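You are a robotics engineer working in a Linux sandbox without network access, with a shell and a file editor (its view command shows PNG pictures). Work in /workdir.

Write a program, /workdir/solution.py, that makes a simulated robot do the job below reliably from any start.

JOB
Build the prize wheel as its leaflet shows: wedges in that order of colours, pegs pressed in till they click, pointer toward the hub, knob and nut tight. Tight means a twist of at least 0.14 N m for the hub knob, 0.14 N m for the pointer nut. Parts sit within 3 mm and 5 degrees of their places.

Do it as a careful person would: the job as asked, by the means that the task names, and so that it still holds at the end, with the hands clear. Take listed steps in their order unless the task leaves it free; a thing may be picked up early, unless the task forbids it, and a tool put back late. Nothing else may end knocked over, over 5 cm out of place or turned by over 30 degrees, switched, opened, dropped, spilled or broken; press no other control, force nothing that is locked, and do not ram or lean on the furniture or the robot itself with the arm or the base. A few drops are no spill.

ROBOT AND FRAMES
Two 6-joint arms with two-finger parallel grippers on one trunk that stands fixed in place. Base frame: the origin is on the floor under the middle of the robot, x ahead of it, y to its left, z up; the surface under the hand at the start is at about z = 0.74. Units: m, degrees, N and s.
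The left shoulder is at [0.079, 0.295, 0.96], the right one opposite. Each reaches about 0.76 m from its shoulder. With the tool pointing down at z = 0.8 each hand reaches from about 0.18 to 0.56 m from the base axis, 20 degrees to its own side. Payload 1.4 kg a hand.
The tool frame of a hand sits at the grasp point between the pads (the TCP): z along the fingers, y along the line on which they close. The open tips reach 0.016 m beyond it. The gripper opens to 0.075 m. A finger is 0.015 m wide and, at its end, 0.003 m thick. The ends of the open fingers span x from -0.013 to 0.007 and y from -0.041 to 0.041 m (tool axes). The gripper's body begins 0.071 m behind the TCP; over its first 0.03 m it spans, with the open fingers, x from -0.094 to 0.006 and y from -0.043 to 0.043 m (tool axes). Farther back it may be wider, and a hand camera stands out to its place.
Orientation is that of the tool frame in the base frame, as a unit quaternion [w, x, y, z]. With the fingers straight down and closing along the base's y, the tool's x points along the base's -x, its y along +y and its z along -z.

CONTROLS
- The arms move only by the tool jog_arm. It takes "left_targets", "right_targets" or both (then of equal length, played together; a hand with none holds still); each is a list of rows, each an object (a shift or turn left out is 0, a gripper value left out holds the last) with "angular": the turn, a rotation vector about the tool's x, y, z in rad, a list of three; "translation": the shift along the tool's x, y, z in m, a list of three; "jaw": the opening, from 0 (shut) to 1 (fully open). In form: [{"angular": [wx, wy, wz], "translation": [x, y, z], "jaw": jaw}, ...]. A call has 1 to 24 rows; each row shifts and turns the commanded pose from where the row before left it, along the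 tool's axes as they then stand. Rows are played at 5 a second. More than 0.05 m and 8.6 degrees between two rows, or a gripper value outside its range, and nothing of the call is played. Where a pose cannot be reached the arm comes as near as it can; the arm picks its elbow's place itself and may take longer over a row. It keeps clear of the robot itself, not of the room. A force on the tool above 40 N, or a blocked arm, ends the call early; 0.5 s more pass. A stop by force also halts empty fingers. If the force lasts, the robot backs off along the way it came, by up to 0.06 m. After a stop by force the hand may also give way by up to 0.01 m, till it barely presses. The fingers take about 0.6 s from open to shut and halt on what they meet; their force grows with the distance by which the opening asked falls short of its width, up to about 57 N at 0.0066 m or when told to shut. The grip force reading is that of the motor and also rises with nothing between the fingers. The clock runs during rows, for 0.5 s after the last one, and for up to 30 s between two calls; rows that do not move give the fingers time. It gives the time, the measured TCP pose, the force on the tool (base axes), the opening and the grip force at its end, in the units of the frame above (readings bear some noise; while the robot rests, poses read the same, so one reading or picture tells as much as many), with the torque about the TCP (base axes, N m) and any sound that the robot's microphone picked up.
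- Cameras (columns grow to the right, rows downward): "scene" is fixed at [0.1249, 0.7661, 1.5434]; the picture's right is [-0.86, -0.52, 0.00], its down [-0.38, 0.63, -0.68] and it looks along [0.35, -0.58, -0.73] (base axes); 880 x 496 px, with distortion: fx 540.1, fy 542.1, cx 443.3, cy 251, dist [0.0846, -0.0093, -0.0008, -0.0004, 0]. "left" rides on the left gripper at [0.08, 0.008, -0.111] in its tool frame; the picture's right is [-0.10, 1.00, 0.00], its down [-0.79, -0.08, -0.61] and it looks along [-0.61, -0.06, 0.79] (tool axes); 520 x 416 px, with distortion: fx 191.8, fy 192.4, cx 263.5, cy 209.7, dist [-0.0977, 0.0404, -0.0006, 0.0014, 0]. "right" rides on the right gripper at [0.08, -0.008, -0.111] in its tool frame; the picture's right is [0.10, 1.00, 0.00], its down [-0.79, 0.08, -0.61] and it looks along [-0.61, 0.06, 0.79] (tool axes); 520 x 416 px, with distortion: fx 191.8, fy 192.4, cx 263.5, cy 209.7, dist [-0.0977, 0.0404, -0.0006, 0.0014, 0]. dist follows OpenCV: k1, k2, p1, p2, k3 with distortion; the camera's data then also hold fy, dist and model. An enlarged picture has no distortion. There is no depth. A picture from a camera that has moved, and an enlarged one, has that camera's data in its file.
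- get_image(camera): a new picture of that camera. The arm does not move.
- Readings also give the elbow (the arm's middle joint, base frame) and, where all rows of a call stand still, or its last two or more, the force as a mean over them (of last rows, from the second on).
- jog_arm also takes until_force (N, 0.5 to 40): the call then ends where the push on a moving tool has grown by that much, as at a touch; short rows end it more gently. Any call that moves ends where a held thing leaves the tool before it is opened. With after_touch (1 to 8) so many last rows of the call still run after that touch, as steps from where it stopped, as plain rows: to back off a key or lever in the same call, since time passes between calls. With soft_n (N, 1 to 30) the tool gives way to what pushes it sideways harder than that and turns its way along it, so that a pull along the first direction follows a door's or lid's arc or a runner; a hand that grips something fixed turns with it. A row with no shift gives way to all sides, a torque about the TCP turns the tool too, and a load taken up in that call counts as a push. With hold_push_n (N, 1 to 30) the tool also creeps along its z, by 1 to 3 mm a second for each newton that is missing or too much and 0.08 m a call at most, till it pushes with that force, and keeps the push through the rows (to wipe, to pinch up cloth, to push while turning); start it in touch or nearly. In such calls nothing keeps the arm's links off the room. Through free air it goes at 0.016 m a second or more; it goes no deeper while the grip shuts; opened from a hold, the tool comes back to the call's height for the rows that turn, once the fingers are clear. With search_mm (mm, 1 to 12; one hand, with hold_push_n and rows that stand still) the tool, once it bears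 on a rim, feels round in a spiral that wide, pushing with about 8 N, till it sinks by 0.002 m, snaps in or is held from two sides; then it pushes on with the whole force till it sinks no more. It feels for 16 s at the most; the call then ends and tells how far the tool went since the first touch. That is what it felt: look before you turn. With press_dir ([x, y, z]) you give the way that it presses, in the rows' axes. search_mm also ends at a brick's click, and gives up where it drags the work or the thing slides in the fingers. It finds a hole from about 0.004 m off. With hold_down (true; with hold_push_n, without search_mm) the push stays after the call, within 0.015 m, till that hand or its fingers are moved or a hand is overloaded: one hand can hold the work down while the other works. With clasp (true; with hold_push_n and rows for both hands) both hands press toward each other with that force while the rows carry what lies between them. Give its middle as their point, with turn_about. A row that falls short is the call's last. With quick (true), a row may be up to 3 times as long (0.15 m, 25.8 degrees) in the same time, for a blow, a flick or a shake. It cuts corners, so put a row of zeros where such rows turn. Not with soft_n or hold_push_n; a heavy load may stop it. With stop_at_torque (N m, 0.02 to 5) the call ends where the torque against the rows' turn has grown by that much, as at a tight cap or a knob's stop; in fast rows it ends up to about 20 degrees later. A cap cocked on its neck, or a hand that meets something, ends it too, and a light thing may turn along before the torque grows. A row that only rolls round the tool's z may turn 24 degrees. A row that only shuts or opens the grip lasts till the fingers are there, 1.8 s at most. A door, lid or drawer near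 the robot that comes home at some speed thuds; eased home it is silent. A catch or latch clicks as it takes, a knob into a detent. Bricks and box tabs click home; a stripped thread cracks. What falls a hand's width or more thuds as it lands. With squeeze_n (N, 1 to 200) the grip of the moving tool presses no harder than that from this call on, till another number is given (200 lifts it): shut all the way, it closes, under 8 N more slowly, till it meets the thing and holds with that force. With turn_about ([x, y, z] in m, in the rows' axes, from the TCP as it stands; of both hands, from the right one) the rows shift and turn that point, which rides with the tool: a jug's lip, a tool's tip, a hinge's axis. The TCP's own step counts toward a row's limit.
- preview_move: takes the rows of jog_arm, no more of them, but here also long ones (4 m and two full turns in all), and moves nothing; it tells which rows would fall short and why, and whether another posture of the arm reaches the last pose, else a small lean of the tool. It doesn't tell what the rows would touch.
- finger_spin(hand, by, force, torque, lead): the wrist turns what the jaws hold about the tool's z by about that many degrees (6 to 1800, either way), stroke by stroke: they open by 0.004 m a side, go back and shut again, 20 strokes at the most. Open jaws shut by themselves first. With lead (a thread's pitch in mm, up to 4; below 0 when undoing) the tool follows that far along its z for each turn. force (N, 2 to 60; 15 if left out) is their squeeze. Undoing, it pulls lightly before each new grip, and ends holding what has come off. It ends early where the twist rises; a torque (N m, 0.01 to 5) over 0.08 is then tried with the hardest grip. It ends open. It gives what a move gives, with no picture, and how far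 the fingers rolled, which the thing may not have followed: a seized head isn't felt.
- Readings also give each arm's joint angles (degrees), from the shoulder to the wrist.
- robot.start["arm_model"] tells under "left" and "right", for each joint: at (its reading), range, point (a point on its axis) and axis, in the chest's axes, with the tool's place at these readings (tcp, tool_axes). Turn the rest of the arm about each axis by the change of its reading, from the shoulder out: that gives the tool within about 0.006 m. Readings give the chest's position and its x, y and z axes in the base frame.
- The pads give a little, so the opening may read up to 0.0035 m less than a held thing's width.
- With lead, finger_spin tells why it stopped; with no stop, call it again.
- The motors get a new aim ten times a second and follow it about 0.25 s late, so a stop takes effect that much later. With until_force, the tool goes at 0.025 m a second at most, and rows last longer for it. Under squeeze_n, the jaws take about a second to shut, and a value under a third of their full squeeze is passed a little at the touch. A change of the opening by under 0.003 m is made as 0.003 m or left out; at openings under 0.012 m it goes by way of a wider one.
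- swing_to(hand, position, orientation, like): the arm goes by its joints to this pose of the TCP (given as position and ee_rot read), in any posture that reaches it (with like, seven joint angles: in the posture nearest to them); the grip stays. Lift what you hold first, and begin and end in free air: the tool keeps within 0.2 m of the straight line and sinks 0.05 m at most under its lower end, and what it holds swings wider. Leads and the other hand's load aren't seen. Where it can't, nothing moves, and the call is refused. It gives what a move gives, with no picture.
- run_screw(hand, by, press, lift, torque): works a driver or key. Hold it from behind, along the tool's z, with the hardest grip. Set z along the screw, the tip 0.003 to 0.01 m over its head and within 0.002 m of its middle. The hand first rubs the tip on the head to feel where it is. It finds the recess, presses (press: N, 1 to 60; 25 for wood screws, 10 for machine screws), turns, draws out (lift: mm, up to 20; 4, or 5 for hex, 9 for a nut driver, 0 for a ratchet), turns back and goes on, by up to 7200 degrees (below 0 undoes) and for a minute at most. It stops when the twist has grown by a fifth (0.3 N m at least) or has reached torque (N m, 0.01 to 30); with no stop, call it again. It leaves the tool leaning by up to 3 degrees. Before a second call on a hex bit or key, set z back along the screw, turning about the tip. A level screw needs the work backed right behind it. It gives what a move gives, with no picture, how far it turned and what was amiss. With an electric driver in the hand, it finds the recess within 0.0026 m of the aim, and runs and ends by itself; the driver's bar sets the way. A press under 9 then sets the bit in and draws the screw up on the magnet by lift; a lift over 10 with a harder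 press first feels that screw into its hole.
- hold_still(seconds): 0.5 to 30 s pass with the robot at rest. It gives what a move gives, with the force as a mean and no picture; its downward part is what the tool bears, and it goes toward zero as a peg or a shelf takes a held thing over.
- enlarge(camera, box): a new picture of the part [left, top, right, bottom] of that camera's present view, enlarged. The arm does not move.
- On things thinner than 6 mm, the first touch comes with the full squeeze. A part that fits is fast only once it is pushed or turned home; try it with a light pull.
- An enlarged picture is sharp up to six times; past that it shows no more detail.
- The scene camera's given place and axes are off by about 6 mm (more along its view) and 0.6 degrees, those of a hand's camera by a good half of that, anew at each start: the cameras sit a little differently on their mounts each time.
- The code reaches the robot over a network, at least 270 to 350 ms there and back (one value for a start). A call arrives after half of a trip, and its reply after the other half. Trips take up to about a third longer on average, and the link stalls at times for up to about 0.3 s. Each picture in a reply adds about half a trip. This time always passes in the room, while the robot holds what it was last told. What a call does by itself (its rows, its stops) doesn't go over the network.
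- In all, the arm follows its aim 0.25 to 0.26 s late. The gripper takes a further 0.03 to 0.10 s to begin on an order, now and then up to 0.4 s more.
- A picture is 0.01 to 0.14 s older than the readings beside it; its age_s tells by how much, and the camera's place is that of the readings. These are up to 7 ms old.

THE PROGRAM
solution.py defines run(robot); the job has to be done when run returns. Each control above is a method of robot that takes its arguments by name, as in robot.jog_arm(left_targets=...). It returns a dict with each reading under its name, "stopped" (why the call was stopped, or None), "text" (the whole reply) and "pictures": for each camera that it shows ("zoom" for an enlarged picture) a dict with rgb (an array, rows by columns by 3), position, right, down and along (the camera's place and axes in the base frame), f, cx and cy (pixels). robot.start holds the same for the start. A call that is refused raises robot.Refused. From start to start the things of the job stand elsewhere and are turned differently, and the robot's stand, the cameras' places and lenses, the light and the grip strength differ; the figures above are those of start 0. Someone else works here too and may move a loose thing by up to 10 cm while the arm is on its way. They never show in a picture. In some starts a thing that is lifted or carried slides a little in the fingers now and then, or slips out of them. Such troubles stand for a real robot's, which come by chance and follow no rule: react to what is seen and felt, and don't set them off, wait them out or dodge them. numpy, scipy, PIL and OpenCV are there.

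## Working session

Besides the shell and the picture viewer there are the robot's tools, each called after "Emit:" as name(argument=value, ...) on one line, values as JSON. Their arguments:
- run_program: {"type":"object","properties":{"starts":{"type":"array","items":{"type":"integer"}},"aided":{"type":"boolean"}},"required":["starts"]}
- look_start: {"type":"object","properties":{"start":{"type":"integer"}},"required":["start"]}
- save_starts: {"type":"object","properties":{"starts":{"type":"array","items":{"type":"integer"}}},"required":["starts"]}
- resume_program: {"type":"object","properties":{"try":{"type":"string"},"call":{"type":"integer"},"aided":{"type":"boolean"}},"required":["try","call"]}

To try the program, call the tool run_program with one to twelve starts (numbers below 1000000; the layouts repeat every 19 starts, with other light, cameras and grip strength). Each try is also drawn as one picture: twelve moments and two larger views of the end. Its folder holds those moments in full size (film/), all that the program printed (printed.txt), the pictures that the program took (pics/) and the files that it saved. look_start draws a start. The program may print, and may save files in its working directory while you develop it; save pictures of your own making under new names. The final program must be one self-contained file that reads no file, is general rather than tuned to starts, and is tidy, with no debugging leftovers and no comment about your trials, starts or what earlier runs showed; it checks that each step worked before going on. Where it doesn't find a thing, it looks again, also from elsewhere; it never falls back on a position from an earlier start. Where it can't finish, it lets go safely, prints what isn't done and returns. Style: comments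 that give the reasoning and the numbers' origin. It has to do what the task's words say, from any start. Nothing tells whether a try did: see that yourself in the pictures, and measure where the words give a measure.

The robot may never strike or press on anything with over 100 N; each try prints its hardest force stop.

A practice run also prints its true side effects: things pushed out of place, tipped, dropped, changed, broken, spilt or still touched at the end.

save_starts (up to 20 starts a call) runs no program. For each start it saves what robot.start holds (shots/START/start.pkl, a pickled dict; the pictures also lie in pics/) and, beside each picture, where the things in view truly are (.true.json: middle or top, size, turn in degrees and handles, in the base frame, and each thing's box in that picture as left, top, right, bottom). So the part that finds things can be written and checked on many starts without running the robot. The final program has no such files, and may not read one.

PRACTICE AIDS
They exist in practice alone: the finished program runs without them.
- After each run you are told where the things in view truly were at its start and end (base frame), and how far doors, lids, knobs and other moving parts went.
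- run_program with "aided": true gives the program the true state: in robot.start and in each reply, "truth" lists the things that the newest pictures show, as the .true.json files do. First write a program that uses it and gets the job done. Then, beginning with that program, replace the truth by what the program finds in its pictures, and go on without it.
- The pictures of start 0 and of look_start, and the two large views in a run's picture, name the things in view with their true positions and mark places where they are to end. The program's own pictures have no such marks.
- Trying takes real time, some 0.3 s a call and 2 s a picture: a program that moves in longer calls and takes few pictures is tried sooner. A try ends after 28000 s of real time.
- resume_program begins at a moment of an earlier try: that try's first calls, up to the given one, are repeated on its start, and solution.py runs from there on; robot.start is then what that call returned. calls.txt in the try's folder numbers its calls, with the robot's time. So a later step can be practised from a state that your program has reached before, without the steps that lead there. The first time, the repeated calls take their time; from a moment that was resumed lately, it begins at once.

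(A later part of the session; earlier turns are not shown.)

```bash
cd /workdir; cat dev/src/00_head.py dev/src/10_chain.py dev/src/20_arm.py
```

```text
"""Builds the prize wheel of the leaflet with two soft arms and their hand cameras."""
import collections
import functools
import itertools

import cv2
import numpy as np
import scipy.ndimage
import scipy.sparse
import scipy.sparse.csgraph
from scipy.spatial import ConvexHull
from scipy.spatial.transform import Rotation

MM = 1e-3
DEG = np.pi / 180
UP = np.array([0.0, 0.0, 1.0])
SIDES = ("left", "right")


class Trouble(Exception):
    """A step went wrong in a way that a fresh look and another attempt may mend."""


# ---------------------------------------------------------------------------------------------
# Frames. A pose is a 4 x 4 matrix; most helpers also take stacks of them.
# ---------------------------------------------------------------------------------------------

def turn(axis, angle):
    """Pose that turns by angle about x, y or z (axis 0, 1 or 2)."""
    angle = np.asarray(angle, float)
    pose = np.tile(np.eye(4), angle.shape + (1, 1))
    i, j = (axis + 1) % 3, (axis + 2) % 3
    pose[..., i, i] = pose[..., j, j] = np.cos(angle)
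    pose[..., j, i] = np.sin(angle)
    pose[..., i, j] = -np.sin(angle)
    return pose


def shift(x=0.0, y=0.0, z=0.0):
    offset = np.stack(np.broadcast_arrays(x, y, z), -1)
    pose = np.tile(np.eye(4), offset.shape[:-1] + (1, 1))
    pose[..., :3, 3] = offset
    return pose


def upright(point, yaw=0.0):
    point = np.asarray(point, float)
    return shift(point[..., 0], point[..., 1], point[..., 2]) @ turn(2, yaw)


def rigid(rotation_vector, offset):
    pose = shift(*offset)
    pose[:3, :3] = Rotation.from_rotvec(rotation_vector).as_matrix()
    return pose


def nudged(pose, step):
    """The pose turned about its own origin by step[:3] and shifted by step[3:], in base axes."""
    result = rigid(step[:3], pose[:3, 3] + step[3:])
    result[:3, :3] = result[:3, :3] @ pose[:3, :3]
    return result


def difference(pose, other):
    """The step that nudges other into pose."""
    spin = Rotation.from_matrix(pose[:3, :3] @ other[:3, :3].T).as_rotvec()
    return np.r_[spin, pose[:3, 3] - other[:3, 3]]


def inverse(pose):
    return np.linalg.inv(pose)


def carry(pose, points):
    return points @ np.swapaxes(pose[..., :3, :3], -1, -2) + pose[..., None, :3, 3]


def place_of(pose):
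    return pose[..., :3, 3]


def yaw_of(pose):
    return np.arctan2(pose[..., 1, 0], pose[..., 0, 0])


def lean_of(pose):
    return np.arccos(np.clip(pose[..., 2, 2], -1, 1))


def wrap(angle, period=2 * np.pi):
    return (angle + period / 2) % period - period / 2


def length(vectors):
    return np.sqrt(np.einsum("...i,...i->...", vectors, vectors))


def unit(vectors):
    return vectors / np.maximum(length(vectors), 1e-12)[..., None]


def apart(a, b):
    """Distance of two points as seen from above."""
    return length(np.asarray(a)[..., :2] - np.asarray(b)[..., :2])


def cross_matrix(vectors):
    return np.cross(np.eye(3), vectors[..., None, :])


def hand_pose(point, heading, tilt):
    """Tool at point, fingers down, then tilted so that they point forward along heading."""
    return upright(point, heading) @ turn(1, np.pi - np.asarray(tilt))
# ---------------------------------------------------------------------------------------------
# The arm's geometry
# ---------------------------------------------------------------------------------------------

class Chain:
    """Closed-form kinematics of one arm, with its lengths taken from robot.start["arm_model"].

    Joints: heading, shoulder, elbow, wrist pitch, wrist swing, roll. They are signed alike for both
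    arms (the readings are mirrored), and the swing is zero when the hand is straight.
    Poses are given in the table's frame, whose z is zero on the table; seat is the base frame in it.
    """

    seat = shift(z=-0.74)

    def __init__(self, start, side):
        model = start["arm_model"][side]
        point, axis = np.array(model["point"]), np.array(model["axis"])
        chest = np.array(start["chest position"])
        self.mirror = axis[0, 2]
        self.base = chest + [point[0, 0], point[0, 1], point[1, 2]]
        self.shoulder = apart(point[1], point[0])
        self.upper = length(point[3] - point[1])
        forearm = point[4] - point[3]
        self.fore = length(forearm)
        self.crook = (model["at"][1] + model["at"][3]) * DEG - np.arccos(forearm[2] / self.fore)
        wrist = point[5] + axis[5] * np.dot(point[6] - point[5], axis[5])
        self.wrist = length(wrist - point[4])
        self.tool = np.array(model["tool_axes"]) @ (model["tcp"] - wrist)
        self.limits = np.sort([self.signed(ends) for ends in np.transpose(model["range"])], axis=0)
        tool = shift(*(chest + model["tcp"]))
        tool[:3, :3] = Rotation.from_matrix(np.transpose(model["tool_axes"])).as_matrix()
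        self.mount = inverse(tool) @ camera_pose(start["pictures"][side])

    def signed(self, readings):
        a = np.asarray(readings) * DEG
        return np.array([self.mirror * a[0], a[1], a[3], a[4],
                         self.mirror * (a[5] - np.pi / 2), self.mirror * a[6]])

    def links(self, q):
        """The frame of each joint, and last that of the tool."""
        q = np.moveaxis(np.asarray(q), -1, 0)
        steps = (self.seat @ shift(*self.base) @ turn(2, q[0]), shift(self.shoulder) @ turn(1, q[1]),
                 shift(z=self.upper) @ turn(1, q[2] - self.crook),
                 shift(z=self.fore) @ turn(1, q[3] + self.crook),
                 shift(z=self.wrist) @ turn(0, q[4]), turn(2, q[5]), shift(*self.tool))
        return list(itertools.accumulate(steps, np.matmul))

    def pose(self, q):
        return self.links(q)[-1]

    def jacobian(self, q, point):
        """Rows: turn and shift of a point that rides on the hand; columns: joints."""
        frames = self.links(q)
        axes = np.array([frame[:3, k] for frame, k in zip(frames, (2, 1, 1, 1, 0, 2))])
        arms = point - np.array([place_of(frame) for frame in frames[:6]])
        return np.hstack([axes, np.cross(axes, arms)]).T

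    def joints(self, pose):
        """Elbow-up joints for a pose; beyond its reach the elbow angle comes out under its limit."""
        pose = inverse(self.seat) @ pose
        centre = place_of(pose) - pose[..., :3, :3] @ self.tool - self.base
        heading = np.arctan2(centre[..., 1], centre[..., 0])
        local = turn(2, -heading) @ pose
        pitch = np.arctan2(local[..., 0, 2], local[..., 2, 2]) % (2 * np.pi)
        out = length(centre[..., :2]) - self.shoulder - self.wrist * np.sin(pitch)
        high = centre[..., 2] - self.wrist * np.cos(pitch)
        cosine = (out ** 2 + high ** 2 - self.upper ** 2 - self.fore ** 2) / (2 * self.upper * self.fore)
        bend = np.arccos(np.clip(cosine, -1, 1))
        shoulder = np.arctan2(out, high) - np.arctan2(self.fore * np.sin(bend),
                                                      self.upper + self.fore * np.cos(bend))
        elbow = bend + self.crook
        return np.stack([heading, shoulder, elbow, pitch - shoulder - elbow,
                         -np.arcsin(np.clip(local[..., 1, 2], -1, 1)),
                         np.arctan2(local[..., 1, 0], local[..., 1, 1])], -1)

    def steps(self, start, end, stride):
        """Joint angles along the way, at most stride apart (a turn of 8 degrees counts as 45 mm)."""
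        poses = self.pose(np.linspace(start, end, 9))
        moves = np.array([difference(b, a) for a, b in zip(poses, poses[1:])])
        far = 8 * max(length(moves[:, 3:]).max(), length(moves[:, :3]).max() * 45 * MM / (8 * DEG))
        return np.linspace(start, end, int(far / stride) + 2)[1:]

    def slack(self, q):
        """Angle left to the nearest joint limit. An elbow within 12 degrees of straight counts as
        at its limit: there a millimetre of reach takes a whole degree."""
        room = np.minimum(q - self.limits[0], self.limits[1] - q).min(-1)
        return np.minimum(room, q[..., 2] - self.crook - 12 * DEG)


def camera_pose(picture):
    pose = shift(*picture["position"])
    axes = np.transpose([picture["right"], picture["down"], picture["along"]])
    pose[:3, :3] = Rotation.from_matrix(axes).as_matrix()
    return pose
# ---------------------------------------------------------------------------------------------
# One arm: where it truly is, and how to get it somewhere in spite of its friction
# ---------------------------------------------------------------------------------------------

# Joint properties, heading to roll, measured on this robot by slow ramps and by pressing on the table.
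STIFFNESS = np.array([80.0, 80, 80, 10, 10, 10])                      # N m per rad
DRAG = np.array([0.28, 0.55, 0.42, 0.33, 0.42, 0.38]) * DEG           # lag behind a steady command
BACKLASH = np.array([0.135, 0.025, 0.01, 0.02, 0.04, 0.035]) * DEG    # half the play the motor misses
# Unknown at each start: six joint zeros, the camera's turn and shift on its mount, two wrist sags.
FLAW_SPREAD = np.r_[[1.5 * DEG] * 6, [0.5 * DEG] * 3, [3 * MM] * 3, [0.2 * DEG] * 2]
SAG = np.array([0.5, 0.75]) * DEG          # droop of wrist pitch and swing with the hand held level
FULL_GAP = 0.075


class Arm:
    """Keeps the commanded pose, the motor angles and the calibration of one arm."""

    def __init__(self, robot, side):
        self.robot, self.side = robot, side
        self.chain = Chain(robot.start, side)
        self.lens = robot.start["pictures"][side]
        self.flaws = np.zeros(len(FLAW_SPREAD))
        self.play = np.zeros(6)      # where the links stand within their backlash
        self.trim = np.zeros(6)      # learnt offset from motor angle to command (gravity, load)
        self.motors = None
        self.held = None
        self.take_reading(robot.start)
        self.command = self.read_pose

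    def take_reading(self, reply):
        value = {key[len(self.side) + 1:]: v for key, v in reply.items() if key.startswith(self.side)}
        self.reply, self.gap = reply, value["finger_gap"]
        self.force, self.moment = np.array(value["contact_force"]), np.array(value["moment"])
        self.read_pose = shift(*value["position"])
        self.read_pose[:3, :3] = Rotation.from_quat(np.roll(value["ee_rot"], -1)).as_matrix()
        self.read_pose = self.chain.seat @ self.read_pose
        # Angles, position and orientation are each rounded; weighted together they are finer.
        q = self.chain.signed(value["joint angles"])
        pose = self.chain.pose(q)
        weight = 1 / np.r_[[0.05 * DEG] * 3, [0.1 * MM] * 3, [0.04 * DEG] * 6]
        system = np.vstack([self.chain.jacobian(q, place_of(pose)), np.eye(6)])
        misfit = np.r_[difference(self.read_pose, pose), np.zeros(6)]
        q = q + np.linalg.lstsq(system * weight[:, None], misfit * weight, rcond=None)[0]
        if self.motors is not None:
            self.play = np.clip(self.play - (q - self.motors), -BACKLASH, BACKLASH)
        self.motors = q

    def bend(self, q, flaws=None):
        """True joint angles less the motors' readings, backlash apart."""
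        flaws = self.flaws if flaws is None else flaws
        pitch = q[1] + q[2] + q[3]
        lever = np.array([np.sin(pitch), np.cos(pitch) * np.sin(q[4])])
        return flaws[:6] + np.r_[0, 0, 0, (SAG + flaws[12:]) * lever, 0]

    @property
    def joints(self):
        return self.motors + self.play + self.bend(self.motors)

    @property
    def pose(self):
        return self.chain.pose(self.joints)

    def mount(self, flaws=None):
        flaws = self.flaws if flaws is None else flaws
        return self.chain.mount @ rigid(flaws[6:9], flaws[9:12])

    def reseat(self, correction):
        self.chain.seat, self.command = correction @ self.chain.seat, correction @ self.command

    def slack(self, q):
        return np.minimum(self.chain.slack(q), self.chain.slack(q - self.flaws[:6]))

    def aim(self, q, way=0.0):
        """The command that leaves the true joints at q when they arrive moving this way (-1 to 1)."""
        return q - self.bend(q) + self.trim + way * (DRAG + BACKLASH)

    def send(self, commands, jaw=None, **options):
        """Plays commanded joint angles, a row each (more where the step is too long for one)."""
        rows, last = [], self.command
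        for pose in self.chain.pose(np.array(commands)):
            step = difference(pose, last)
            count = int(max(length(step[3:]) / 0.048, length(step[:3]) / (8.3 * DEG))) + 1
            for _ in range(count):
                axes = last[:3, :3].T
                rows.append({"angular": (axes @ step[:3] / count).tolist(),
                             "translation": (axes @ step[3:] / count).tolist()})
                last = nudged(last, step / count)
        if jaw is not None:
            rows[0]["jaw"] = float(np.clip(jaw / FULL_GAP, 0, 1))
        for first in range(0, len(rows), 24):
            self.take_reading(self.robot.jog_arm(**{self.side + "_targets": rows[first:first + 24]},
                                                 **options))
            if self.reply["stopped"] or "out of reach" in self.reply["text"]:
                self.command = self.read_pose
                return False
        self.command = last
        return True

    def sweep(self, waypoints, jaw=None):
        """Through these true joint angles at travelling speed."""
        commands = [self.chain.joints(self.command)]
        for q in waypoints:
            way = np.clip((q - self.joints) / (2 * DEG), -1, 1) if q is waypoints[-1] else 0.0
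            commands += list(self.chain.steps(commands[-1], self.aim(q, way), 45 * MM))
        # The last row is split and repeated, so that the arm is at rest when the call ends.
        commands[-1:] = [0.3 * commands[-2] + 0.7 * commands[-1], commands[-1], commands[-1]]
        return self.send(commands[1:], jaw)

    def grip(self, gap, squeeze=200):
        self.send([self.chain.joints(self.command)], jaw=gap, squeeze_n=squeeze)

    def picture(self, around=None):
        """The whole view, or an enlargement of the part of it that holds these points."""
        if around is None:
            raw = self.robot.get_image(camera=self.side)["pictures"][self.side]
        else:
            pixels = Picture(self.lens, self.pose @ self.mount()).project(around)
            size = np.array(self.lens["rgb"].shape[1::-1])
            low, high = np.clip([pixels.min(0), pixels.max(0)], 0, size)
            # Past six times an enlargement shows no more detail.
            half = size / 2 * np.clip(((high - low) / size).max(), 1 / 6, 1)
            middle = np.clip((low + high) / 2, half, size - half)
            box = [int(v) for v in np.r_[middle - half, middle + half]]
            raw = self.robot.enlarge(camera=self.side, box=box)["pictures"]["zoom"]
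        picture = Picture(raw, None)
        picture.arm, picture.play, picture.gap = self, self.play, self.gap
        picture.motors = self.chain.joints(self.chain.seat @ camera_pose(raw) @ inverse(self.chain.mount))
        picture.locate()
        return picture


class Picture:
    """A picture with its lens and the calibrated place of its camera."""

    def __init__(self, raw, pose):
        self.rgb, self.pose = np.asarray(raw["rgb"]), pose
        self.focal = np.array([raw["f"], raw.get("fy", raw["f"])])
        self.centre = np.array([raw["cx"], raw["cy"]]) - 0.5    # OpenCV counts from pixel middles
        self.distortion = np.array(raw.get("dist", np.zeros(5)), float)
        self.size = np.array(self.rgb.shape[1::-1])

    def locate(self, extra=0.0):
        self.joints = self.motors + self.play + self.arm.bend(self.motors) + extra
        self.tool = self.arm.chain.pose(self.joints)
        self.pose = self.tool @ self.arm.mount()

    @property
    def hand(self):
        return hand_shape(round(self.gap / MM))

    def slopes(self):
        """Along columns and rows, of each colour; the root evens out dark and bright parts."""
        tone = cv2.GaussianBlur(np.sqrt(self.rgb.astype(np.float32) + 8), (0, 0), 0.9)
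        return [cv2.Sobel(tone, cv2.CV_32F, 1 - k, k, scale=1 / 8) for k in (0, 1)]

    def labels(self):
        return colour_labels(self)

    def project(self, points):
        local = (points - place_of(self.pose)) @ self.pose[:3, :3]
        flat = local[..., :2] / np.maximum(local[..., 2:], 1e-3)
        if self.distortion.any():
            k1, k2, p1, p2, _ = self.distortion
            flat = np.clip(flat, -3, 3)
            x, y = flat[..., 0], flat[..., 1]
            r2 = x * x + y * y
            radial = 1 + k1 * r2 + k2 * r2 * r2
            flat = np.stack([x * radial + 2 * p1 * x * y + p2 * (r2 + 2 * x * x),
                             y * radial + p1 * (r2 + 2 * y * y) + 2 * p2 * x * y], -1)
        return flat * self.focal + self.centre

    def undistort(self, pixels):
        flat = ((np.asarray(pixels, float) - self.centre) / self.focal).reshape(-1, 1, 2)
        until = (cv2.TERM_CRITERIA_COUNT, 30, 0)
        return cv2.undistortPointsIter(flat, np.eye(3), self.distortion, None, None, until)[:, 0]

    def rays(self, pixels):
        flat = self.undistort(pixels)
        return unit(np.c_[flat, np.ones(len(flat))]) @ self.pose[:3, :3].T

    def on_level(self, pixels, height):
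        rays, eye = self.rays(pixels), place_of(self.pose)
        return eye + rays * (height - eye[2]) / np.minimum(rays[:, 2:], -1e-3)

    def shows(self, pixels, border=2):
        return ((pixels >= border) & (pixels <= self.size - 1 - border)).all(-1)
```

```bash
cd /workdir; cat dev/src/30_calib.py dev/src/40_shapes.py dev/src/42_parts.py dev/src/44_kinds.py
```

```text
# ---------------------------------------------------------------------------------------------
# Self-calibration: the joint zeros are off by a degree or so, and the room itself is the target
# ---------------------------------------------------------------------------------------------

def feature_tracks(pictures):
    """Spots seen in three or more pictures, as arrays of picture, spot and undistorted place."""
    sift = cv2.SIFT_create(1800, contrastThreshold=0.015)
    pixels, flats, looks = [], [], []
    for picture in pictures:
        spots, look = sift.detectAndCompute(cv2.cvtColor(picture.rgb, cv2.COLOR_RGB2GRAY), None)
        pixels.append(np.array([spot.pt for spot in spots]) - 0.25)    # SIFT's upsampling offset
        flats.append(picture.undistort(pixels[-1]))
        looks.append(np.sqrt(look / look.sum(1, keepdims=True)))
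    first = np.cumsum([0] + [len(flat) for flat in flats])
    links = []
    for i, j in itertools.combinations(range(len(pictures)), 2):
        likeness = looks[i] @ looks[j].T
        best, rows = likeness.argmax(1), np.arange(len(likeness))
        mutual, nearest = likeness.argmax(0)[best] == rows, 1 - likeness[rows, best]
        likeness[rows, best] = 0
        # Lowe's ratio test; a spot that stays put in the picture lies on the hand itself.
        good = mutual & (nearest < 0.6 * (1 - likeness.max(1))) & (length(pixels[i] - pixels[j][best]) > 4)
        a, b = rows[good], best[good]
        if len(a) >= 20:
            _, fits = cv2.findEssentialMat(flats[i][a], flats[j][b], np.eye(3), cv2.RANSAC, 0.99,
                                           1 / pictures[i].focal[0], 40)
            if fits is not None and fits.sum() >= 20:
                links.append(np.c_[first[i] + a, first[j] + b][fits[:, 0] > 0])
    graph = scipy.sparse.coo_matrix((np.ones(sum(map(len, links))), np.vstack(links).T), (first[-1],) * 2)
    spot = scipy.sparse.csgraph.connected_components(graph, directed=False)[1]
    view = np.repeat(np.arange(len(pictures)), np.diff(first))
    views = np.bincount(np.unique(np.c_[spot, view], axis=0)[:, 0])
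    keep = ((views >= 3) & (views == np.bincount(spot)))[spot]
    return view[keep], np.unique(spot[keep], return_inverse=True)[1], np.vstack(flats)[keep]


def calibrate(arms, pictures):
    """Bundle adjustment with the arms' flaws as unknowns. Returns the median misfit in pixels.

    Each spot is a direction and an inverse distance from the first camera that saw it, which also
    suits spots across the room. Each picture has a little joint error of its own besides.
    """
    view, spot, seen = feature_tracks(pictures)
    count, flaw_count, focal = len(pictures), len(FLAW_SPREAD), pictures[0].focal[0]
    spread = np.r_[np.tile(FLAW_SPREAD, 2), np.tile(0.02 * DEG + 0.4 * BACKLASH, count)]
    unknowns = np.zeros(len(spread))

    def place_cameras(values):
        for arm, flaws in zip(arms, values[:2 * flaw_count].reshape(2, -1)):
            arm.flaws = flaws
        for picture, extra in zip(pictures, values[2 * flaw_count:].reshape(-1, 6)):
            picture.locate(extra)
        return np.array([picture.pose for picture in pictures])

    # The flaws are small, so how they move the cameras is worked out once.
    poses, effect = place_cameras(unknowns), np.zeros((count, 6, len(spread)))
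    for k, picture in enumerate(pictures):
        effect[k, :, 2 * flaw_count + 6 * k:][:, :6] = picture.arm.chain.jacobian(picture.joints,
                                                                                 place_of(poses[k]))
    for k in range(2 * flaw_count):
        moved = place_cameras(1e-4 * np.eye(len(spread))[k])
        effect[:, :, k] = [difference(a, b) / 1e-4 for a, b in zip(moved, poses)]
    effect = effect.reshape(6 * count, -1)

    rays = np.einsum("nij,nj->ni", poses[view, :3, :3], unit(np.c_[seen, np.ones(len(seen))]))
    first = np.unique(spot, return_index=True)[1]
    anchor, direction = place_of(poses)[view[first]], rays[first]
    trials = np.linspace(0.1, 7, 60)
    baseline = anchor[spot] - place_of(poses)[view]
    nearness = trials[np.argmin([np.bincount(spot, np.minimum(length(
        unit(direction[spot] + trial * baseline) - rays), 0.3)) for trial in trials], axis=0)]

    def blocks(values, columns, total):
        return scipy.sparse.bsr_matrix((values, columns, np.arange(len(values) + 1)),
                                       shape=(values.shape[1] * len(values), values.shape[2] * total))

    for round_ in range(30):
        poses = place_cameras(unknowns)
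        to_camera = np.swapaxes(poses[view, :3, :3], 1, 2)
        baseline = anchor[spot] - place_of(poses)[view]
        sight = direction[spot] + nearness[spot, None] * baseline
        local = np.einsum("nij,nj->ni", to_camera, sight)
        depth = np.maximum(local[:, 2:], 0.05)
        misfit = (local[:, :2] / depth - seen) * focal
        scale = max(0.5, 10 * 0.8 ** round_)      # outliers are shed step by step
        weight = 1 / (0.6 * scale * np.sqrt(1 + (length(misfit) / scale) ** 2))
        slope = np.concatenate([np.tile(np.eye(2), (len(seen), 1, 1)), -(local[:, :2] / depth)[..., None]], 2)
        slope = slope * (focal * weight[:, None] / depth)[..., None] @ to_camera
        across = unit(np.cross(direction, [0.3, 0.5, 0.8]))
        tangents = np.stack([across, np.cross(direction, across)], 2)
        by_camera = blocks(np.concatenate([slope @ cross_matrix(sight), -slope * nearness[spot, None, None]], 2),
                           view, count).tocsr()
        by_spot = slope @ np.concatenate([tangents[spot], baseline[..., None]], 2)
        normal = np.tile(np.eye(3), (len(first), 1, 1))
        np.add.at(normal, spot, np.swapaxes(by_spot, 1, 2) @ by_spot)
        loose = blocks(np.linalg.inv(normal), np.arange(len(first)), len(first)).tocsr()
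        by_spot = blocks(by_spot, spot, len(first)).tocsr()
        residual, both = (misfit * weight[:, None]).ravel(), by_camera.T @ by_spot
        reduced = (by_camera.T @ by_camera - both @ loose @ both.T).toarray()
        pull = by_camera.T @ residual - both @ (loose @ (by_spot.T @ residual))
        step = -np.linalg.solve(effect.T @ reduced @ effect + np.diag(spread ** -2.0),
                                effect.T @ pull + unknowns / spread ** 2)
        spot_step = -(loose @ (by_spot.T @ residual + both.T @ (effect @ step))).reshape(-1, 3)
        unknowns = unknowns + step
        direction = unit(direction + np.einsum("nij,nj->ni", tangents, spot_step[:, :2]))
        nearness = np.clip(nearness + np.clip(spot_step[:, 2], -1, 1), 0, 10)
    place_cameras(unknowns)
    return np.median(length(misfit))
# ---------------------------------------------------------------------------------------------
# Shapes, as unions of convex solids. They serve both for seeing and for keeping clear.
# ---------------------------------------------------------------------------------------------

def along_lines(starts, ends, spacing):
    """Points spread along line segments, and for each the number of its segment."""
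    counts = np.maximum(np.rint(length(ends - starts) / spacing), 1).astype(int)
    line = np.repeat(np.arange(len(counts)), counts)
    share = (np.arange(len(line)) - np.repeat(np.cumsum(counts) - counts, counts) + 0.5) / counts[line]
    return starts[line] + share[:, None] * (ends - starts)[line], line


class Solid:
    """The convex hull of corners given in millimetres."""

    def __init__(self, corners, drawn=True):
        hull = ConvexHull(np.asarray(corners, float) * MM)
        self.corners, self.drawn = hull.points[hull.vertices], drawn
        self.planes = hull.equations[np.unique(hull.equations.round(5), axis=0, return_index=True)[1]]
        face, corner = np.nonzero(hull.neighbors > np.arange(len(hull.simplices))[:, None])
        ends = hull.points[hull.simplices[face[:, None], (corner[:, None] + [1, 2]) % 3]]
        normals = hull.equations[np.c_[face, hull.neighbors[face, corner]], :3]
        bent = (normals[:, 0] * normals[:, 1]).sum(1) < 1 - 1e-6
        self.edges = np.concatenate([ends, normals], 1)[bent]    # start, end, two face normals

    def distance(self, points):
        """Negative inside; outside it errs on the small side."""
        return (points @ self.planes[:, :3].T + self.planes[:, 3]).max(-1)

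    def hides(self, points, eye, margin):
        """Whether the solid, grown by margin, lies between each point and the eye."""
        outside = points @ self.planes[:, :3].T + self.planes[:, 3] - margin
        rate = (eye - points) @ self.planes[:, :3].T
        crossing = -outside / np.where(np.abs(rate) < 1e-12, 1e-12, rate)
        enters = np.where(rate < 0, crossing, 0).max(1, initial=0)
        return enters < np.where(rate >= 0, crossing, 1).min(1, initial=1)


class Shape:
    """Solids, and the rims of holes in their top faces (closed lines, in millimetres)."""

    def __init__(self, solids, rims=()):
        self.solids = solids
        self.corners = np.vstack([solid.corners for solid in solids])
        self.size = length(np.ptp(self.corners, axis=0))
        self.rims = [np.asarray(rim, float) * MM for rim in rims]

    def outline(self):
        """Points on every line that may show: place, direction, normals of the two faces, length."""
        lines = [solid.edges for solid in self.solids if solid.drawn]
        owner = np.repeat([k for k, solid in enumerate(self.solids) if solid.drawn], list(map(len, lines)))
        for rim in self.rims:
            ends = np.stack([rim, np.roll(rim, 1, axis=0)], 1)
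            lines.append(np.concatenate([ends, np.tile([UP, [0, 0, 0]], (len(rim), 1, 1))], 1))
        lines = np.vstack(lines)
        owner = np.r_[owner, np.full(len(lines) - len(owner), -1)]
        points, line = along_lines(lines[:, 0], lines[:, 1], np.clip(self.size / 70, 0.7 * MM, 2 * MM))
        keep = np.ones(len(points), bool)
        for k, solid in enumerate(self.solids):    # seams within the union do not show
            keep &= (solid.distance(points) > 0.05 * MM) | (owner[line] == k) | (owner[line] < 0)
        line = line[keep]
        return points[keep], unit(lines[line, 1] - lines[line, 0]), lines[line, 2:]

    def visible_outline(self, eye):
        """Points and directions of the silhouette and of the sharp edges, for an eye in own axes."""
        points, directions, normals = self.outline
        facing = np.einsum("nkj,nj->nk", normals, unit(eye - points))
        sharp = (normals[:, 0] * normals[:, 1]).sum(1) < np.cos(55 * DEG)
        keep = (facing.max(1) > 0) & (sharp | (facing.min(1) < 0))
        points, directions = points[keep], directions[keep]
        keep = ~self.hides(points, eye, -0.1 * MM)
        return points[keep], directions[keep]

    def hides(self, points, eye, margin):
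        return np.any([solid.hides(points, eye, margin) for solid in self.solids], axis=0)

    def distance(self, points):
        return np.min([solid.distance(points) for solid in self.solids], axis=0)


def circle(radius, z, x=0.0, y=0.0, sides=32):
    angle = np.arange(sides) * 2 * np.pi / sides
    return np.c_[x + radius * np.cos(angle), y + radius * np.sin(angle), np.full(sides, z)]


def lathe(*profile, x=0.0, sides=32, drawn=True):
    """Solid of revolution from (radius, height) pairs."""
    return Solid(np.vstack([circle(radius, z, x, 0.0, sides) for radius, z in profile]), drawn)


def mirrored(half, *heights):
    """Corners of an outline that is symmetric about x, at each height."""
    return np.array([[x, sign * y, z] for z in heights for sign in (1, -1) for x, y in half[::sign]])
# The parts, measured in enlarged pictures. Each has its origin under the middle of its hole.
def ring(radius, bore, height):
    return Shape([lathe((radius, 0), (radius, height), sides=48)], [circle(bore, height)])


def sixfold(corners):
    return [carry(turn(2, k * 60 * DEG), np.asarray(corners, float)) for k in range(6)]


BEARING = ring(16, 5.45, 12)
COLLAR = ring(12, 5.45, 10)
POST = ring(10.5, 6.05, 60)
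DISC = Shape([lathe((80, 0), (80, 12), sides=96), lathe((14, 12), (14, 32))],
             [circle(5.3, 32)] + sixfold(circle(4.3, 12, x=62)))
WEDGE = Shape([Solid(mirrored([(-32, 15.3), (8.1, 38.4), (13.6, 26), (16.9, 13.2), (18, 0)], 0, 12))],
              [circle(4.8, 12)])
PEG = Shape([lathe((2.6, 0), (4, 2.6), (4, 22)), lathe((7, 21), (7, 34), (6.6, 35.5), (5.5, 36.6), (4, 37))])
POINTER = Shape([Solid(mirrored([(-50, 0), (-22, 14)], 0, 10)), Solid(mirrored([(-23, 8.1), (10, 8.1)], 0, 10))],
                [mirrored([(-4.4, 4.4), (4.4, 4.4)], 10)])
KNOB = Shape([lathe((9, 0), (9, 14)), lathe((15.2, 13), (15.2, 23.3), (9.1, 28.5), sides=10)],
             [circle(9.1, 28.5, sides=10), circle(15.2, 23.3, sides=10)])
NUT = Shape([lathe((7, 0), (7, 8)), lathe((10.5, 7), (10.5, 19.5))], [circle(3.2, 19.5)])

# The stand has its origin under the axle and its x toward the square rod.
ROD_X = 102.5
STAND_PLATE = np.array([(-70, 48), (-68.1, 55), (-63, 60.1), (-56, 62), (65.1, 62), (69.7, 61.2), (73.8, 58.9),
                        (116.8, 24.5), (120.6, 19.6), (122, 13.6)])
STAND = Shape([Solid(np.vstack([mirrored(STAND_PLATE, 2.5, 18.5),
                                mirrored(STAND_PLATE * [0.984, 0.976] + [0.4, 0], 20)])),
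               lathe((5, 20), (5, 73.5), (4.1, 74.5), sides=24), lathe((3.8, 73.5), (3.8, 82.5), (3, 84.5), sides=24),
               Solid(np.vstack([mirrored([(ROD_X - 4, 4), (ROD_X + 4, 4)], 20, 86.7),
                                mirrored([(ROD_X - 3, 3), (ROD_X + 3, 3)], 88.5)])),
               lathe((2.8, 87.5), (2.8, 98.5), (2, 100), x=ROD_X, sides=24)],
              [mirrored(STAND_PLATE * [0.995, 0.993] + [0.1, 0], 19.5)])


def box(x, y, z):
    return Solid(list(itertools.product(x, y, z)))


@functools.lru_cache(maxsize=None)
def hand_shape(gap_mm):
    """The hand in tool axes, measured in the other hand's pictures. The fingers come first."""
    # Sections of a finger: z, x of its slanting edge, thickness.
    sections = [(16, -4.5, 3), (-10, -29, 7.7), (-36, -54, 17.5), (-48, -72, 23), (-66, -72, 25)]
    fingers = [Solid([(x, sign * (gap_mm / 2 + y), z) for z, edge, thick in pair
                      for x in (edge, 7.5) for y in (-0.5, thick - 0.5)])
               for pair in zip(sections, sections[1:]) for sign in (1, -1)]
    return Shape(fingers + [box((-98, -70), (-gap_mm / 2 - 25, gap_mm / 2 + 25), (-50, -66)),
                            box((-100, 8), (-47, 47), (-64, -110)), lathe((30, -92), (30, -205), x=-44, sides=12)])


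# What the hand's camera cannot see of the hand: itself, its bracket and the wrist motor.
HAND_BACK = [box((72, 102), (-22, 22), (-103, -134)), box((8, 75), (-12, 12), (-112, -134)),
             box((-140, -44), (-32, 32), (-135, -200))]
class Rest:
    """A way of lying on the table, and the places where the fingers can take the part then.

    A bite is (x, y, height of the fingertips, width, headings), in millimetres and degrees in the
    axes of the table under the part; the fingers close across the heading.
    """

    BITE_POINT = 9 * MM    # so far beyond the TCP the pads' overlap with a flat part is centred
    TILTS = np.array([-28, -20, -10, 0, 8, 16, 24, 31, 37, 42]) * DEG

    def __init__(self, bites, pose=None):
        self.upright, self.pose = pose is None, np.eye(4) if pose is None else pose
        x, y, tip, width, heading, tilt = np.transpose(
            [(*np.multiply(bite[:4], MM), heading * DEG, tilt)
             for bite in bites for heading in bite[4] for tilt in self.TILTS])
        corners = np.array([[7.3, 15.5], [-4.5, 16]]) * MM - [0, self.BITE_POINT]
        drop = (corners @ [np.sin(tilt), np.cos(tilt)]).max(0)
        tools = hand_pose(np.c_[x, y, tip + drop], heading, tilt) @ shift(z=-self.BITE_POINT)
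        self.grips, self.widths = inverse(self.pose) @ tools, width    # the tool in the part's axes


def lying(height, middle, slope=0.0):
    """A round part on its side: the point this far up its axis is at that height."""
    return shift(z=height * MM) @ turn(1, (90 + slope) * DEG) @ shift(z=-middle * MM)


class Part:
    """One piece of the kit. period is the turn about its z that maps it onto itself (0: any)."""

    def __init__(self, name, shape, colour, period, rests):
        self.name, self.shape, self.colour, self.period, self.rests = name, shape, colour, period, rests
        self.pose = None       # where it is, or None while that is not known or it is held
        self.rest = rests[0]
        self.fitted = False    # whether it is in its place on the stand

    @property
    def footing(self):
        """The upright frame on the floor under it."""
        up = self.rest.pose[2, :3]
        # A round part on its side may have rolled; that makes no difference.
        spin = 0.0 if self.rest.upright else np.arctan2(*self.pose[2, 1::-1]) - np.arctan2(up[1], up[0])
        frame = self.pose @ turn(2, spin) @ inverse(self.rest.pose)
        return upright(place_of(frame), yaw_of(frame))


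# From the leaflet's view from above, anticlockwise, beginning under the pointer.
WEDGE_COLOURS = ("red", "yellow", "blue", "orange", "green", "purple")


def kit():
    """The parts, with the ways in which each can lie on the table, the usual one first."""
    around, along = range(0, 360, 15), (0, 180)

    def round_grip(tip, width):
        return Rest([(0, 0, tip, width, around)])

    # A wedge is taken between its inner edge and its arc, or between a side and the far corner.
    wedge = [Rest([(-7, 0, 4.5, 50, (90, 270)), (-8.5, -9.6, 2.5, 66.6, (30, 210)),
                   (-8.5, 9.6, 2.5, 66.6, (150, 330))])]
    peg = [Rest([(10.5, 0, 2, 14, along)], lying(7, 18.5))]
    parts = [Part("stand", STAND, "navy", 360 * DEG, [round_grip(42, 10)]),
             Part("bearing", BEARING, "white", 0, [round_grip(2.5, 32)]),
             Part("disc", DISC, "white", 60 * DEG, [round_grip(17, 28)])]
    parts += [Part(colour + " wedge", WEDGE, colour, 360 * DEG, wedge) for colour in WEDGE_COLOURS]
    parts += [Part(f"peg {k + 1}", PEG, "white", 0, peg) for k in range(6)]
    parts += [Part("collar", COLLAR, "yellow", 0, [round_grip(2.5, 24)]),
              Part("knob", KNOB, "red", 0, [round_grip(11, 29)]),
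              Part("post", POST, "black", 0, [round_grip(42, 21), Rest([(16, 0, 3, 21, along)], lying(10.5, 30))]),
              Part("pointer", POINTER, "red", 360 * DEG, [Rest([(-4, 0, 2.5, 16.2, along)])]),
              Part("nut", NUT, "black", 0, [round_grip(7, 21)])]
    return {part.name: part for part in parts}
```

```bash
cd /workdir; cat dev/src/45_fit.py dev/src/50_find.py
```

```text
# ---------------------------------------------------------------------------------------------
# Fitting a shape to the edges in a picture
# ---------------------------------------------------------------------------------------------

EDGE_DIRECTIONS = 8
Sighting = collections.namedtuple("Sighting", "pose information quality")


def edge_strength(across, along):
    """From 0 to 1; slopes count only as far as they run across the line."""
    slope = np.maximum(length(across) - length(along), 0)
    return slope ** 2 / (slope ** 2 + 0.12 ** 2)


def sample(image, pixels):
    pixels = pixels.astype(np.float32)
    return cv2.remap(image, pixels[..., 0], pixels[..., 1], cv2.INTER_LINEAR)


def drawn_lines(picture, shape, pose, screens):
    """Where the shape's lines fall in the picture, their normals there, and how they move with it.

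    screens are the (shape, pose) pairs that may stand in the way.
    """
    eye = place_of(picture.pose)
    points, directions = shape.visible_outline(carry(inverse(pose), eye[None])[0])
    points, directions = carry(pose, points), directions @ pose[:3, :3].T
    keep = picture.shows(picture.project(points), 4)
    for other, other_pose in screens:
        back = inverse(other_pose)
        keep[keep] = ~other.hides(carry(back, points[keep]), carry(back, eye[None])[0], 0.3 * MM)
    points, directions = points[keep], directions[keep]
    pixels = picture.project(points)
    slope = np.stack([picture.project(points + 1e-5 * axis) - pixels for axis in np.eye(3)], -1) / 1e-5
    normals = unit(np.einsum("nij,nj->ni", slope, directions))[:, ::-1] * [1, -1]
    motion = np.concatenate([-slope @ cross_matrix(points - place_of(pose)), slope], -1)
    return pixels, normals, motion


def rough_matches(slopes, pixels, normals, motion, root, scale):
    """The few best of many poses drawn from the prior, as steps from its middle."""
    draws = np.random.default_rng(0).uniform(-2.5, 2.5, (3000, 6)) * np.linspace(0.3, 1, 3000)[:, None] ** 0.3
    steps = draws @ root.T
    some = slice(None, None, len(pixels) // 200 + 1)
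    moves = (np.float32(steps) @ np.float32(motion[some]).reshape(-1, 6).T).reshape(len(steps), -1, 2)
    blur = np.clip(0.12 * moves[::10].std(), 0.15 * MM * scale, 6)
    reach = np.abs(moves[::10]).max() + 2 * blur
    low, high = np.maximum(pixels.min(0) - reach, 0).astype(int), (pixels.max(0) + reach).astype(int) + 1
    gx, gy = (slope[low[1]:high[1], low[0]:high[0]] for slope in slopes)
    moved = moves + np.float32(pixels[some] - low)
    direction = np.rint(np.arctan2(normals[some, 1], normals[some, 0]) / np.pi * EDGE_DIRECTIONS)
    score = np.zeros(len(steps))
    for k in range(EDGE_DIRECTIONS):
        lines = direction % EDGE_DIRECTIONS == k
        if lines.any():
            c, s = np.float32([np.cos(k * np.pi / EDGE_DIRECTIONS), np.sin(k * np.pi / EDGE_DIRECTIONS)])
            strength = edge_strength(c * gx + s * gy, c * gy - s * gx)
            score += sample(cv2.GaussianBlur(strength, (0, 0), blur), moved[:, lines]).sum(1)
    best = []
    for _ in range(3):
        best.append(score.argmax())
        score[length(moves[:, ::7] - moves[best[-1], ::7]).mean(1) < 3 * blur] = -1
    return steps[best], blur


def edges_near(slopes, pixels, normals, reach):
    """Offsets and strengths of the edges along each normal; the strength is 0 but at a peak."""
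    offsets = np.arange(-reach, reach + 1.0)
    gx, gy = (sample(slope, pixels[:, None] + offsets[:, None] * normals[:, None]) for slope in slopes)
    c, s = normals.T[:, :, None, None]
    across = c * gx + s * gy
    size, strength = length(across), edge_strength(across, c * gy - s * gx)[:, 1:-1]
    before, here, after = size[:, :-2], size[:, 1:-1], size[:, 2:]
    peak = (here > before) & (here >= after)
    fine = 0.5 * (after - before) / np.maximum(2 * here - before - after, 1e-9)
    # Beside a strong edge, a faint one is mostly its shadow.
    share = here / np.maximum(cv2.dilate(here, np.ones((1, 9))), 1e-9)
    return offsets[1:-1] + fine * peak, strength * peak * share


def observe(picture, shape, pose, spread, screens=()):
    """Fits the shape near pose, which is uncertain by the covariance spread (turn, then shift).

    Returns the best pose, what the picture tells about it (an inverse covariance), and the share
    of the shape's visible lines that found an edge.
    """
    slopes = picture.slopes
    scale = picture.focal[0] / length(place_of(pose) - place_of(picture.pose))    # pixels per metre
    sharpness = max(0.2 * MM * scale, 0.7)
    pixels, normals, motion = drawn_lines(picture, shape, pose, screens)
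    best = Sighting(pose, np.zeros((6, 6)), 0.0)
    if len(pixels) < 20:
        return best
    starts, blur = rough_matches(slopes, pixels, normals, motion, np.linalg.cholesky(spread), scale)
    for step in starts:
        for width in np.geomspace(sharpness + 1.5 * blur, sharpness, 3):
            pixels, normals, motion = drawn_lines(picture, shape, nudged(pose, step), screens)
            if len(pixels) < 20:
                break
            offsets, strength = edges_near(slopes, pixels, normals, int(4 * width) + 2)
            rows, change = np.einsum("ni,nij->nj", normals, motion), np.zeros(6)
            for _ in range(5):
                pull = strength * np.exp(-0.5 * ((offsets - (rows @ change)[:, None]) / width) ** 2)
                found = pull.sum(1)
                # The errors of neighbouring points go together: all count as some thirty.
                weight = found / (found + 0.2) * min(30 / len(found), 1) / sharpness ** 2
                information = rows.T @ (rows * weight[:, None])
                target = rows.T @ (weight * (pull * offsets).sum(1) / np.maximum(found, 1e-9))
                change = np.linalg.solve(information + inverse(spread), target - np.linalg.solve(spread, step))
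            step = step + change
        else:
            quality = np.minimum(found, 1).mean()
            if quality > best.quality:
                best = Sighting(nudged(pose, step), information, quality)
    return best
# ---------------------------------------------------------------------------------------------
# Finding the parts: colours voted into a map of the table, then shapes fitted to the best views
# ---------------------------------------------------------------------------------------------

CELL = 2 * MM
MAP_CORNER, MAP_SIZE = np.array([0.16, -0.6]), (372, 652)    # all that either arm can reach
CELLS = MAP_CORNER + (np.moveaxis(np.indices(MAP_SIZE), 0, -1) + 0.5) * CELL

# Shades as logarithms of ratios to the table's own colour, which takes out exposure and colour
# cast: brightness, red over green, blue over green.
SHADES = {"table": [(0.1, 0, 0), (-0.1, 0, 0), (-0.38, -0.01, 0)],
          "other": [(0.12, 0.14, -0.08), (-0.3, 0.14, -0.08), (0.3, 0.25, -0.18)],
          "white": [(0.6, 0.11, -0.02), (0.35, 0.1, 0.02), (0.1, 0.1, 0.05)],
          "black": [(-1.05, 0.06, 0.05), (-0.55, 0.09, 0.05)],
          "navy": [(-0.1, -0.02, 0.3), (-0.75, -0.11, 0.4)],
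          "red": [(0, 0.6, 0), (-0.5, 0.8, 0)],
          "orange": [(0.2, 0.42, -0.42), (-0.1, 0.55, -0.65)],
          "yellow": [(0.25, 0.15, -0.5), (0, 0.24, -0.85), (-0.3, 0.25, -0.55)],
          "green": [(0.1, -0.32, -0.3), (-0.4, -0.5, -0.45)],
          "blue": [(0.22, -0.26, 0.32), (-0.3, -0.4, 0.42)],
          "purple": [(0.2, 0.28, 0.42), (-0.3, 0.42, 0.62)]}
COLOURS = list(SHADES)
UNSEEN = len(COLOURS)


def at_height(places, height):
    return np.concatenate([places[..., :2], np.broadcast_to(height, places.shape[:-1])[..., None]], -1)


def cell_of(points):
    index = np.floor((points[..., :2] - MAP_CORNER) / CELL).astype(int)
    return np.clip(index[..., 0], 0, MAP_SIZE[0] - 1), np.clip(index[..., 1], 0, MAP_SIZE[1] - 1)


def grown(image, margin):
    """Each cell takes the largest value within margin of it."""
    width = 2 * int(round(margin / CELL)) + 1
    disc = length(np.moveaxis(np.indices((width, width)) - width // 2, 0, -1)) <= width / 2 - 0.2
    return cv2.dilate(image.astype(np.float32), disc.astype(np.uint8)).astype(image.dtype)


def silhouette(picture, solids, pose):
    mask = np.zeros(picture.rgb.shape[:2], np.uint8)
    for solid in solids:
        pixels = np.clip(picture.project(carry(pose, solid.corners)), -5000, 5000)
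        cv2.fillConvexPoly(mask, cv2.convexHull(np.rint(pixels).astype(np.int32)), 1)
    return mask


def colour_labels(picture):
    """The number of each pixel's colour; UNSEEN where the hand is in the way."""
    tone = np.log(cv2.GaussianBlur(picture.rgb.astype(np.float32), (0, 0), 0.6) + 12)
    shade = np.dstack([tone.mean(2), tone[..., 0] - tone[..., 1], tone[..., 2] - tone[..., 1]])
    hand = cv2.dilate(silhouette(picture, picture.hand.solids, picture.tool), np.ones((7, 7))) > 0
    # Most of what lies in the middle of the work area is bare table.
    pixels = picture.project(at_height(np.mgrid[0.4:0.65:0.01, -0.25:0.5:0.01].reshape(2, -1).T, 0.0))
    columns, rows = pixels[picture.shows(pixels)].astype(int).T
    table = shade[rows, columns][~hand[rows, columns]]
    if len(table) < 100:
        return np.full(hand.shape, UNSEEN, np.uint8)
    weight = np.float32([0.3, 1, 1])    # light and shadow change the brightness most
    shade = (shade - np.median(table, axis=0)) * weight
    shades = np.float32([s for colour in COLOURS for s in SHADES[colour]]) * weight
    number = np.repeat(np.arange(UNSEEN, dtype=np.uint8), [len(SHADES[colour]) for colour in COLOURS])
    return np.where(hand, UNSEEN, number[(2 * shade @ shades.T - (shades ** 2).sum(1)).argmax(2)])


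def colour_shares(pictures, height, blanked=()):
    """For each colour and cell, the share of the views that show that colour at this height.

    The blanked parts are left out of the pictures, with what they hide.
    """
    coarse = at_height(cv2.resize(CELLS, None, fx=0.25, fy=0.25, interpolation=cv2.INTER_AREA), height)
    votes, cells = np.zeros((UNSEEN + 1, *MAP_SIZE), np.float32), np.indices(MAP_SIZE)
    for picture in pictures:
        sight = coarse - place_of(picture.pose)
        ahead = unit(sight) @ picture.pose[:3, 2] > 0.3
        # Near and steep views count most: they are sharp, and little hides in them.
        weight = ahead * np.maximum(-unit(sight)[..., 2], 0) ** 2 / length(sight)
        fine = cv2.resize(np.dstack([picture.project(coarse), weight]).astype(np.float32), MAP_SIZE[::-1])
        blank = np.zeros(picture.labels.shape, np.uint8)
        for part in blanked:
            blank |= silhouette(picture, part.shape.solids, part.pose)
        labels = np.where(cv2.dilate(blank, np.ones((5, 5))), UNSEEN, picture.labels)
        label = cv2.remap(labels, fine[..., 0], fine[..., 1], cv2.INTER_NEAREST, borderValue=UNSEEN)
        votes[label, cells[0], cells[1]] += fine[..., 2]
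    return votes[:UNSEEN] / np.maximum(votes[:UNSEEN].sum(0), 1e-6)


def plan_of(shape, pose, corner=MAP_CORNER, size=MAP_SIZE):
    """Height of a shape over each cell, 0 beside it."""
    plan = np.zeros(size, np.float32)
    for corners in sorted((carry(pose, solid.corners) for solid in shape.solids), key=lambda c: c[:, 2].max()):
        outline = np.rint(((corners[:, 1::-1] - corner[::-1]) / CELL - 0.5) * 16).astype(np.int32)
        cv2.fillConvexPoly(plan, cv2.convexHull(outline), float(corners[:, 2].max()), shift=4)
    return plan


def likely_poses(share, inland, part, rest, floor, count):
    """The best matches of the part's plan in a map of its colour. inland: distance to bare table."""
    period = part.period if rest.upright else 360 * DEG
    yaws = np.arange(0, period, 10 * DEG) if period else [0.0]
    half = int(length(carry(rest.pose, part.shape.corners)[:, :2]).max() / CELL) + 5
    stencils = []
    for yaw in yaws:
        plan = plan_of(part.shape, turn(2, yaw) @ rest.pose, np.full(2, -(half + 0.5) * CELL), (2 * half + 1,) * 2) > 0
        border = grown(plan, 7 * MM) & ~grown(plan, 2 * MM)
        stencils.append(np.float32(plan / plan.sum() - 1.2 * border / border.sum()))
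    # What is printed on the leaflet has no bare table near it.
    allowed = inland < scipy.ndimage.distance_transform_edt(plan).max() * CELL + 12 * MM
    blobs, found = scipy.ndimage.label((share > 0.25) & allowed)[0], []
    padded = np.pad(share, 2 * half)
    for rows, columns in scipy.ndimage.find_objects(blobs):
        if share[rows, columns].sum() > 0.25 * plan.sum():
            window = padded[rows.start + half:rows.stop + 3 * half, columns.start + half:columns.stop + 3 * half]
            scores = np.array([cv2.matchTemplate(window, s, cv2.TM_CCORR) for s in stencils]) * allowed[rows, columns]
            for _ in range(count):
                k, *cell = np.unravel_index(scores.argmax(), scores.shape)
                place = CELLS[rows, columns][tuple(cell)]
                found.append((scores.max(), upright(np.r_[place, floor], yaws[k]) @ rest.pose))
                scores[:, apart(CELLS[rows, columns], place) < max(0.3 * part.shape.size, 12 * MM)] = 0
    return [pose for score, pose in sorted(found, key=lambda find: -find[0])[:count] if score > 0.18]


def spread_of(lean, yaw, level, height):
    """Covariance of a pose from its uncertainties in degrees and millimetres."""
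    return np.diag(np.r_[lean * DEG, lean * DEG, yaw * DEG, level * MM, level * MM, height * MM] ** 2)


def best_views(pictures, shape, pose, count):
    """The pictures that show most of the shape, from different sides."""
    points = carry(pose, shape.corners[::len(shape.corners) // 30 + 1])
    worth = []
    for picture in pictures:
        pixels = picture.project(points)
        columns, rows = pixels[picture.shows(pixels, 6)].astype(int).T
        share = (picture.labels[rows, columns] != UNSEEN).sum() / len(points)
        worth.append(share ** 3 * cv2.contourArea(cv2.convexHull(np.float32(np.clip(pixels, -999, 999)))) ** 0.25)
    sights, worth, chosen = unit(np.array([place_of(p.pose) for p in pictures]) - points.mean(0)), np.array(worth), []
    worth *= np.sqrt(np.maximum(sights[:, 2], 0))
    while len(chosen) < count and worth.max() > 0:
        chosen.append(worth.argmax())
        worth *= np.minimum(length(sights - sights[chosen[-1]]) / 0.5, 1) ** 0.5
    return [pictures[k] for k in chosen]


def fit_to_views(pictures, shape, pose, spread, screens=()):
    """Pose and its covariance after a Kalman update by each picture, and their mean quality."""
    wobble, qualities = spread_of(0.1, 0.1, 0.6, 0.6), []    # of a calibrated camera
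    for picture in pictures:
        seen = observe(picture, shape, pose, spread + wobble, [(picture.hand, picture.tool), *screens])
        qualities.append(seen.quality)
        if seen.quality > 0.35:
            gain = spread @ inverse(spread + wobble)
            left = inverse(seen.information + inverse(spread + wobble))
            pose = nudged(pose, gain @ difference(seen.pose, pose))
            spread = spread - gain @ (spread + wobble - left) @ gain.T
    return pose, spread, np.mean(qualities) if qualities else 0.0


def colour_fit(pictures, shape, pose, colour):
    """From 0 to 1: how far this colour fills the shape in the pictures, and ends at its outline."""
    counts = np.zeros((2, 2))
    for picture in pictures:
        mask = silhouette(picture, shape.solids, pose)
        reach = int(2 * MM * picture.focal[0] / length(place_of(pose) - place_of(picture.pose))) + 1
        near, far = (cv2.dilate(mask, np.ones((3, 3)), iterations=k * reach) for k in (1, 2))
        for count, zone in zip(counts, (mask > 0, far > near)):
            labels = picture.labels[zone]
            count += (labels == COLOURS.index(colour)).sum(), (labels != UNSEEN).sum()
    inside, outside = counts[:, 0] / np.maximum(counts[:, 1], 1)
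    return np.sqrt(inside) * (1 - outside)


def is_taken(shape, pose, parts):
    core = carry(pose, shape.corners.mean(0)[None])
    return any(part.shape.distance(carry(inverse(part.pose), core))[0] < 4 * MM for part in parts)


class Plan:
    """The colours of what lies on a floor at this height, give or take doubt millimetres."""

    def __init__(self, pictures, floor=0.0, doubt=2.0):
        self.pictures, self.floor, self.doubt = pictures, floor, doubt
        # In slanting views a part hides the table behind it; only its plan has its colour at both heights.
        low, high = (colour_shares(pictures, floor + height) for height in (3 * MM, 10 * MM))
        self.shares = dict(zip(COLOURS, np.minimum(low, high)))
        self.inland = scipy.ndimage.distance_transform_edt(low[0] < 0.4) * CELL

    def candidates(self, part, count, known):
        """Where such a part may be, as (merit, pose, rest), best first."""
        shape, finds = part.shape, []
        spread = spread_of(0.7, 20 if shape is DISC else 0.4 / max(shape.size, 0.05), 2.5, self.doubt)
        for rest in part.rests:
            for pose in likely_poses(self.shares[part.colour], self.inland, part, rest, self.floor, count + 4):
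                views = [] if is_taken(shape, pose, known) else best_views(self.pictures, shape, pose, 3)
                if colour_fit(views, shape, pose, part.colour) > 0.35:
                    pose, _, quality = fit_to_views(views, shape, pose, spread)
                    finds.append((quality * colour_fit(views, shape, pose, part.colour), pose, rest))
        return sorted(finds, key=lambda find: -find[0])


def level(arms, pictures, parts):
    """Moves the frame so that the table is at z = 0, going by the parts that lie on it."""
    feet = np.array([place_of(part.footing) for part in parts if part.pose is not None])
    rows, weight = np.c_[np.ones(len(feet)), feet[:, :2] - [0.5, 0]], np.ones(len(feet))
    for _ in range(5):    # the last term: the robot's stand leans by a degree at most
        plane = np.linalg.solve(rows.T @ (rows * weight[:, None]) + np.diag([0, 1, 1]) * (MM / DEG) ** 2,
                                rows.T @ (weight * feet[:, 2]))
        weight = 1 / (1 + ((feet[:, 2] - rows @ plane) / (1.5 * MM)) ** 2)
    correction = shift(0.5) @ rigid([-plane[2], plane[1], 0], [0, 0, -plane[0]]) @ shift(-0.5)
    for arm in arms:
        arm.reseat(correction)
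    for thing in pictures + [part for part in parts if part.pose is not None]:
        thing.pose = correction @ thing.pose
    for picture in pictures:
        picture.tool = correction @ picture.tool
```

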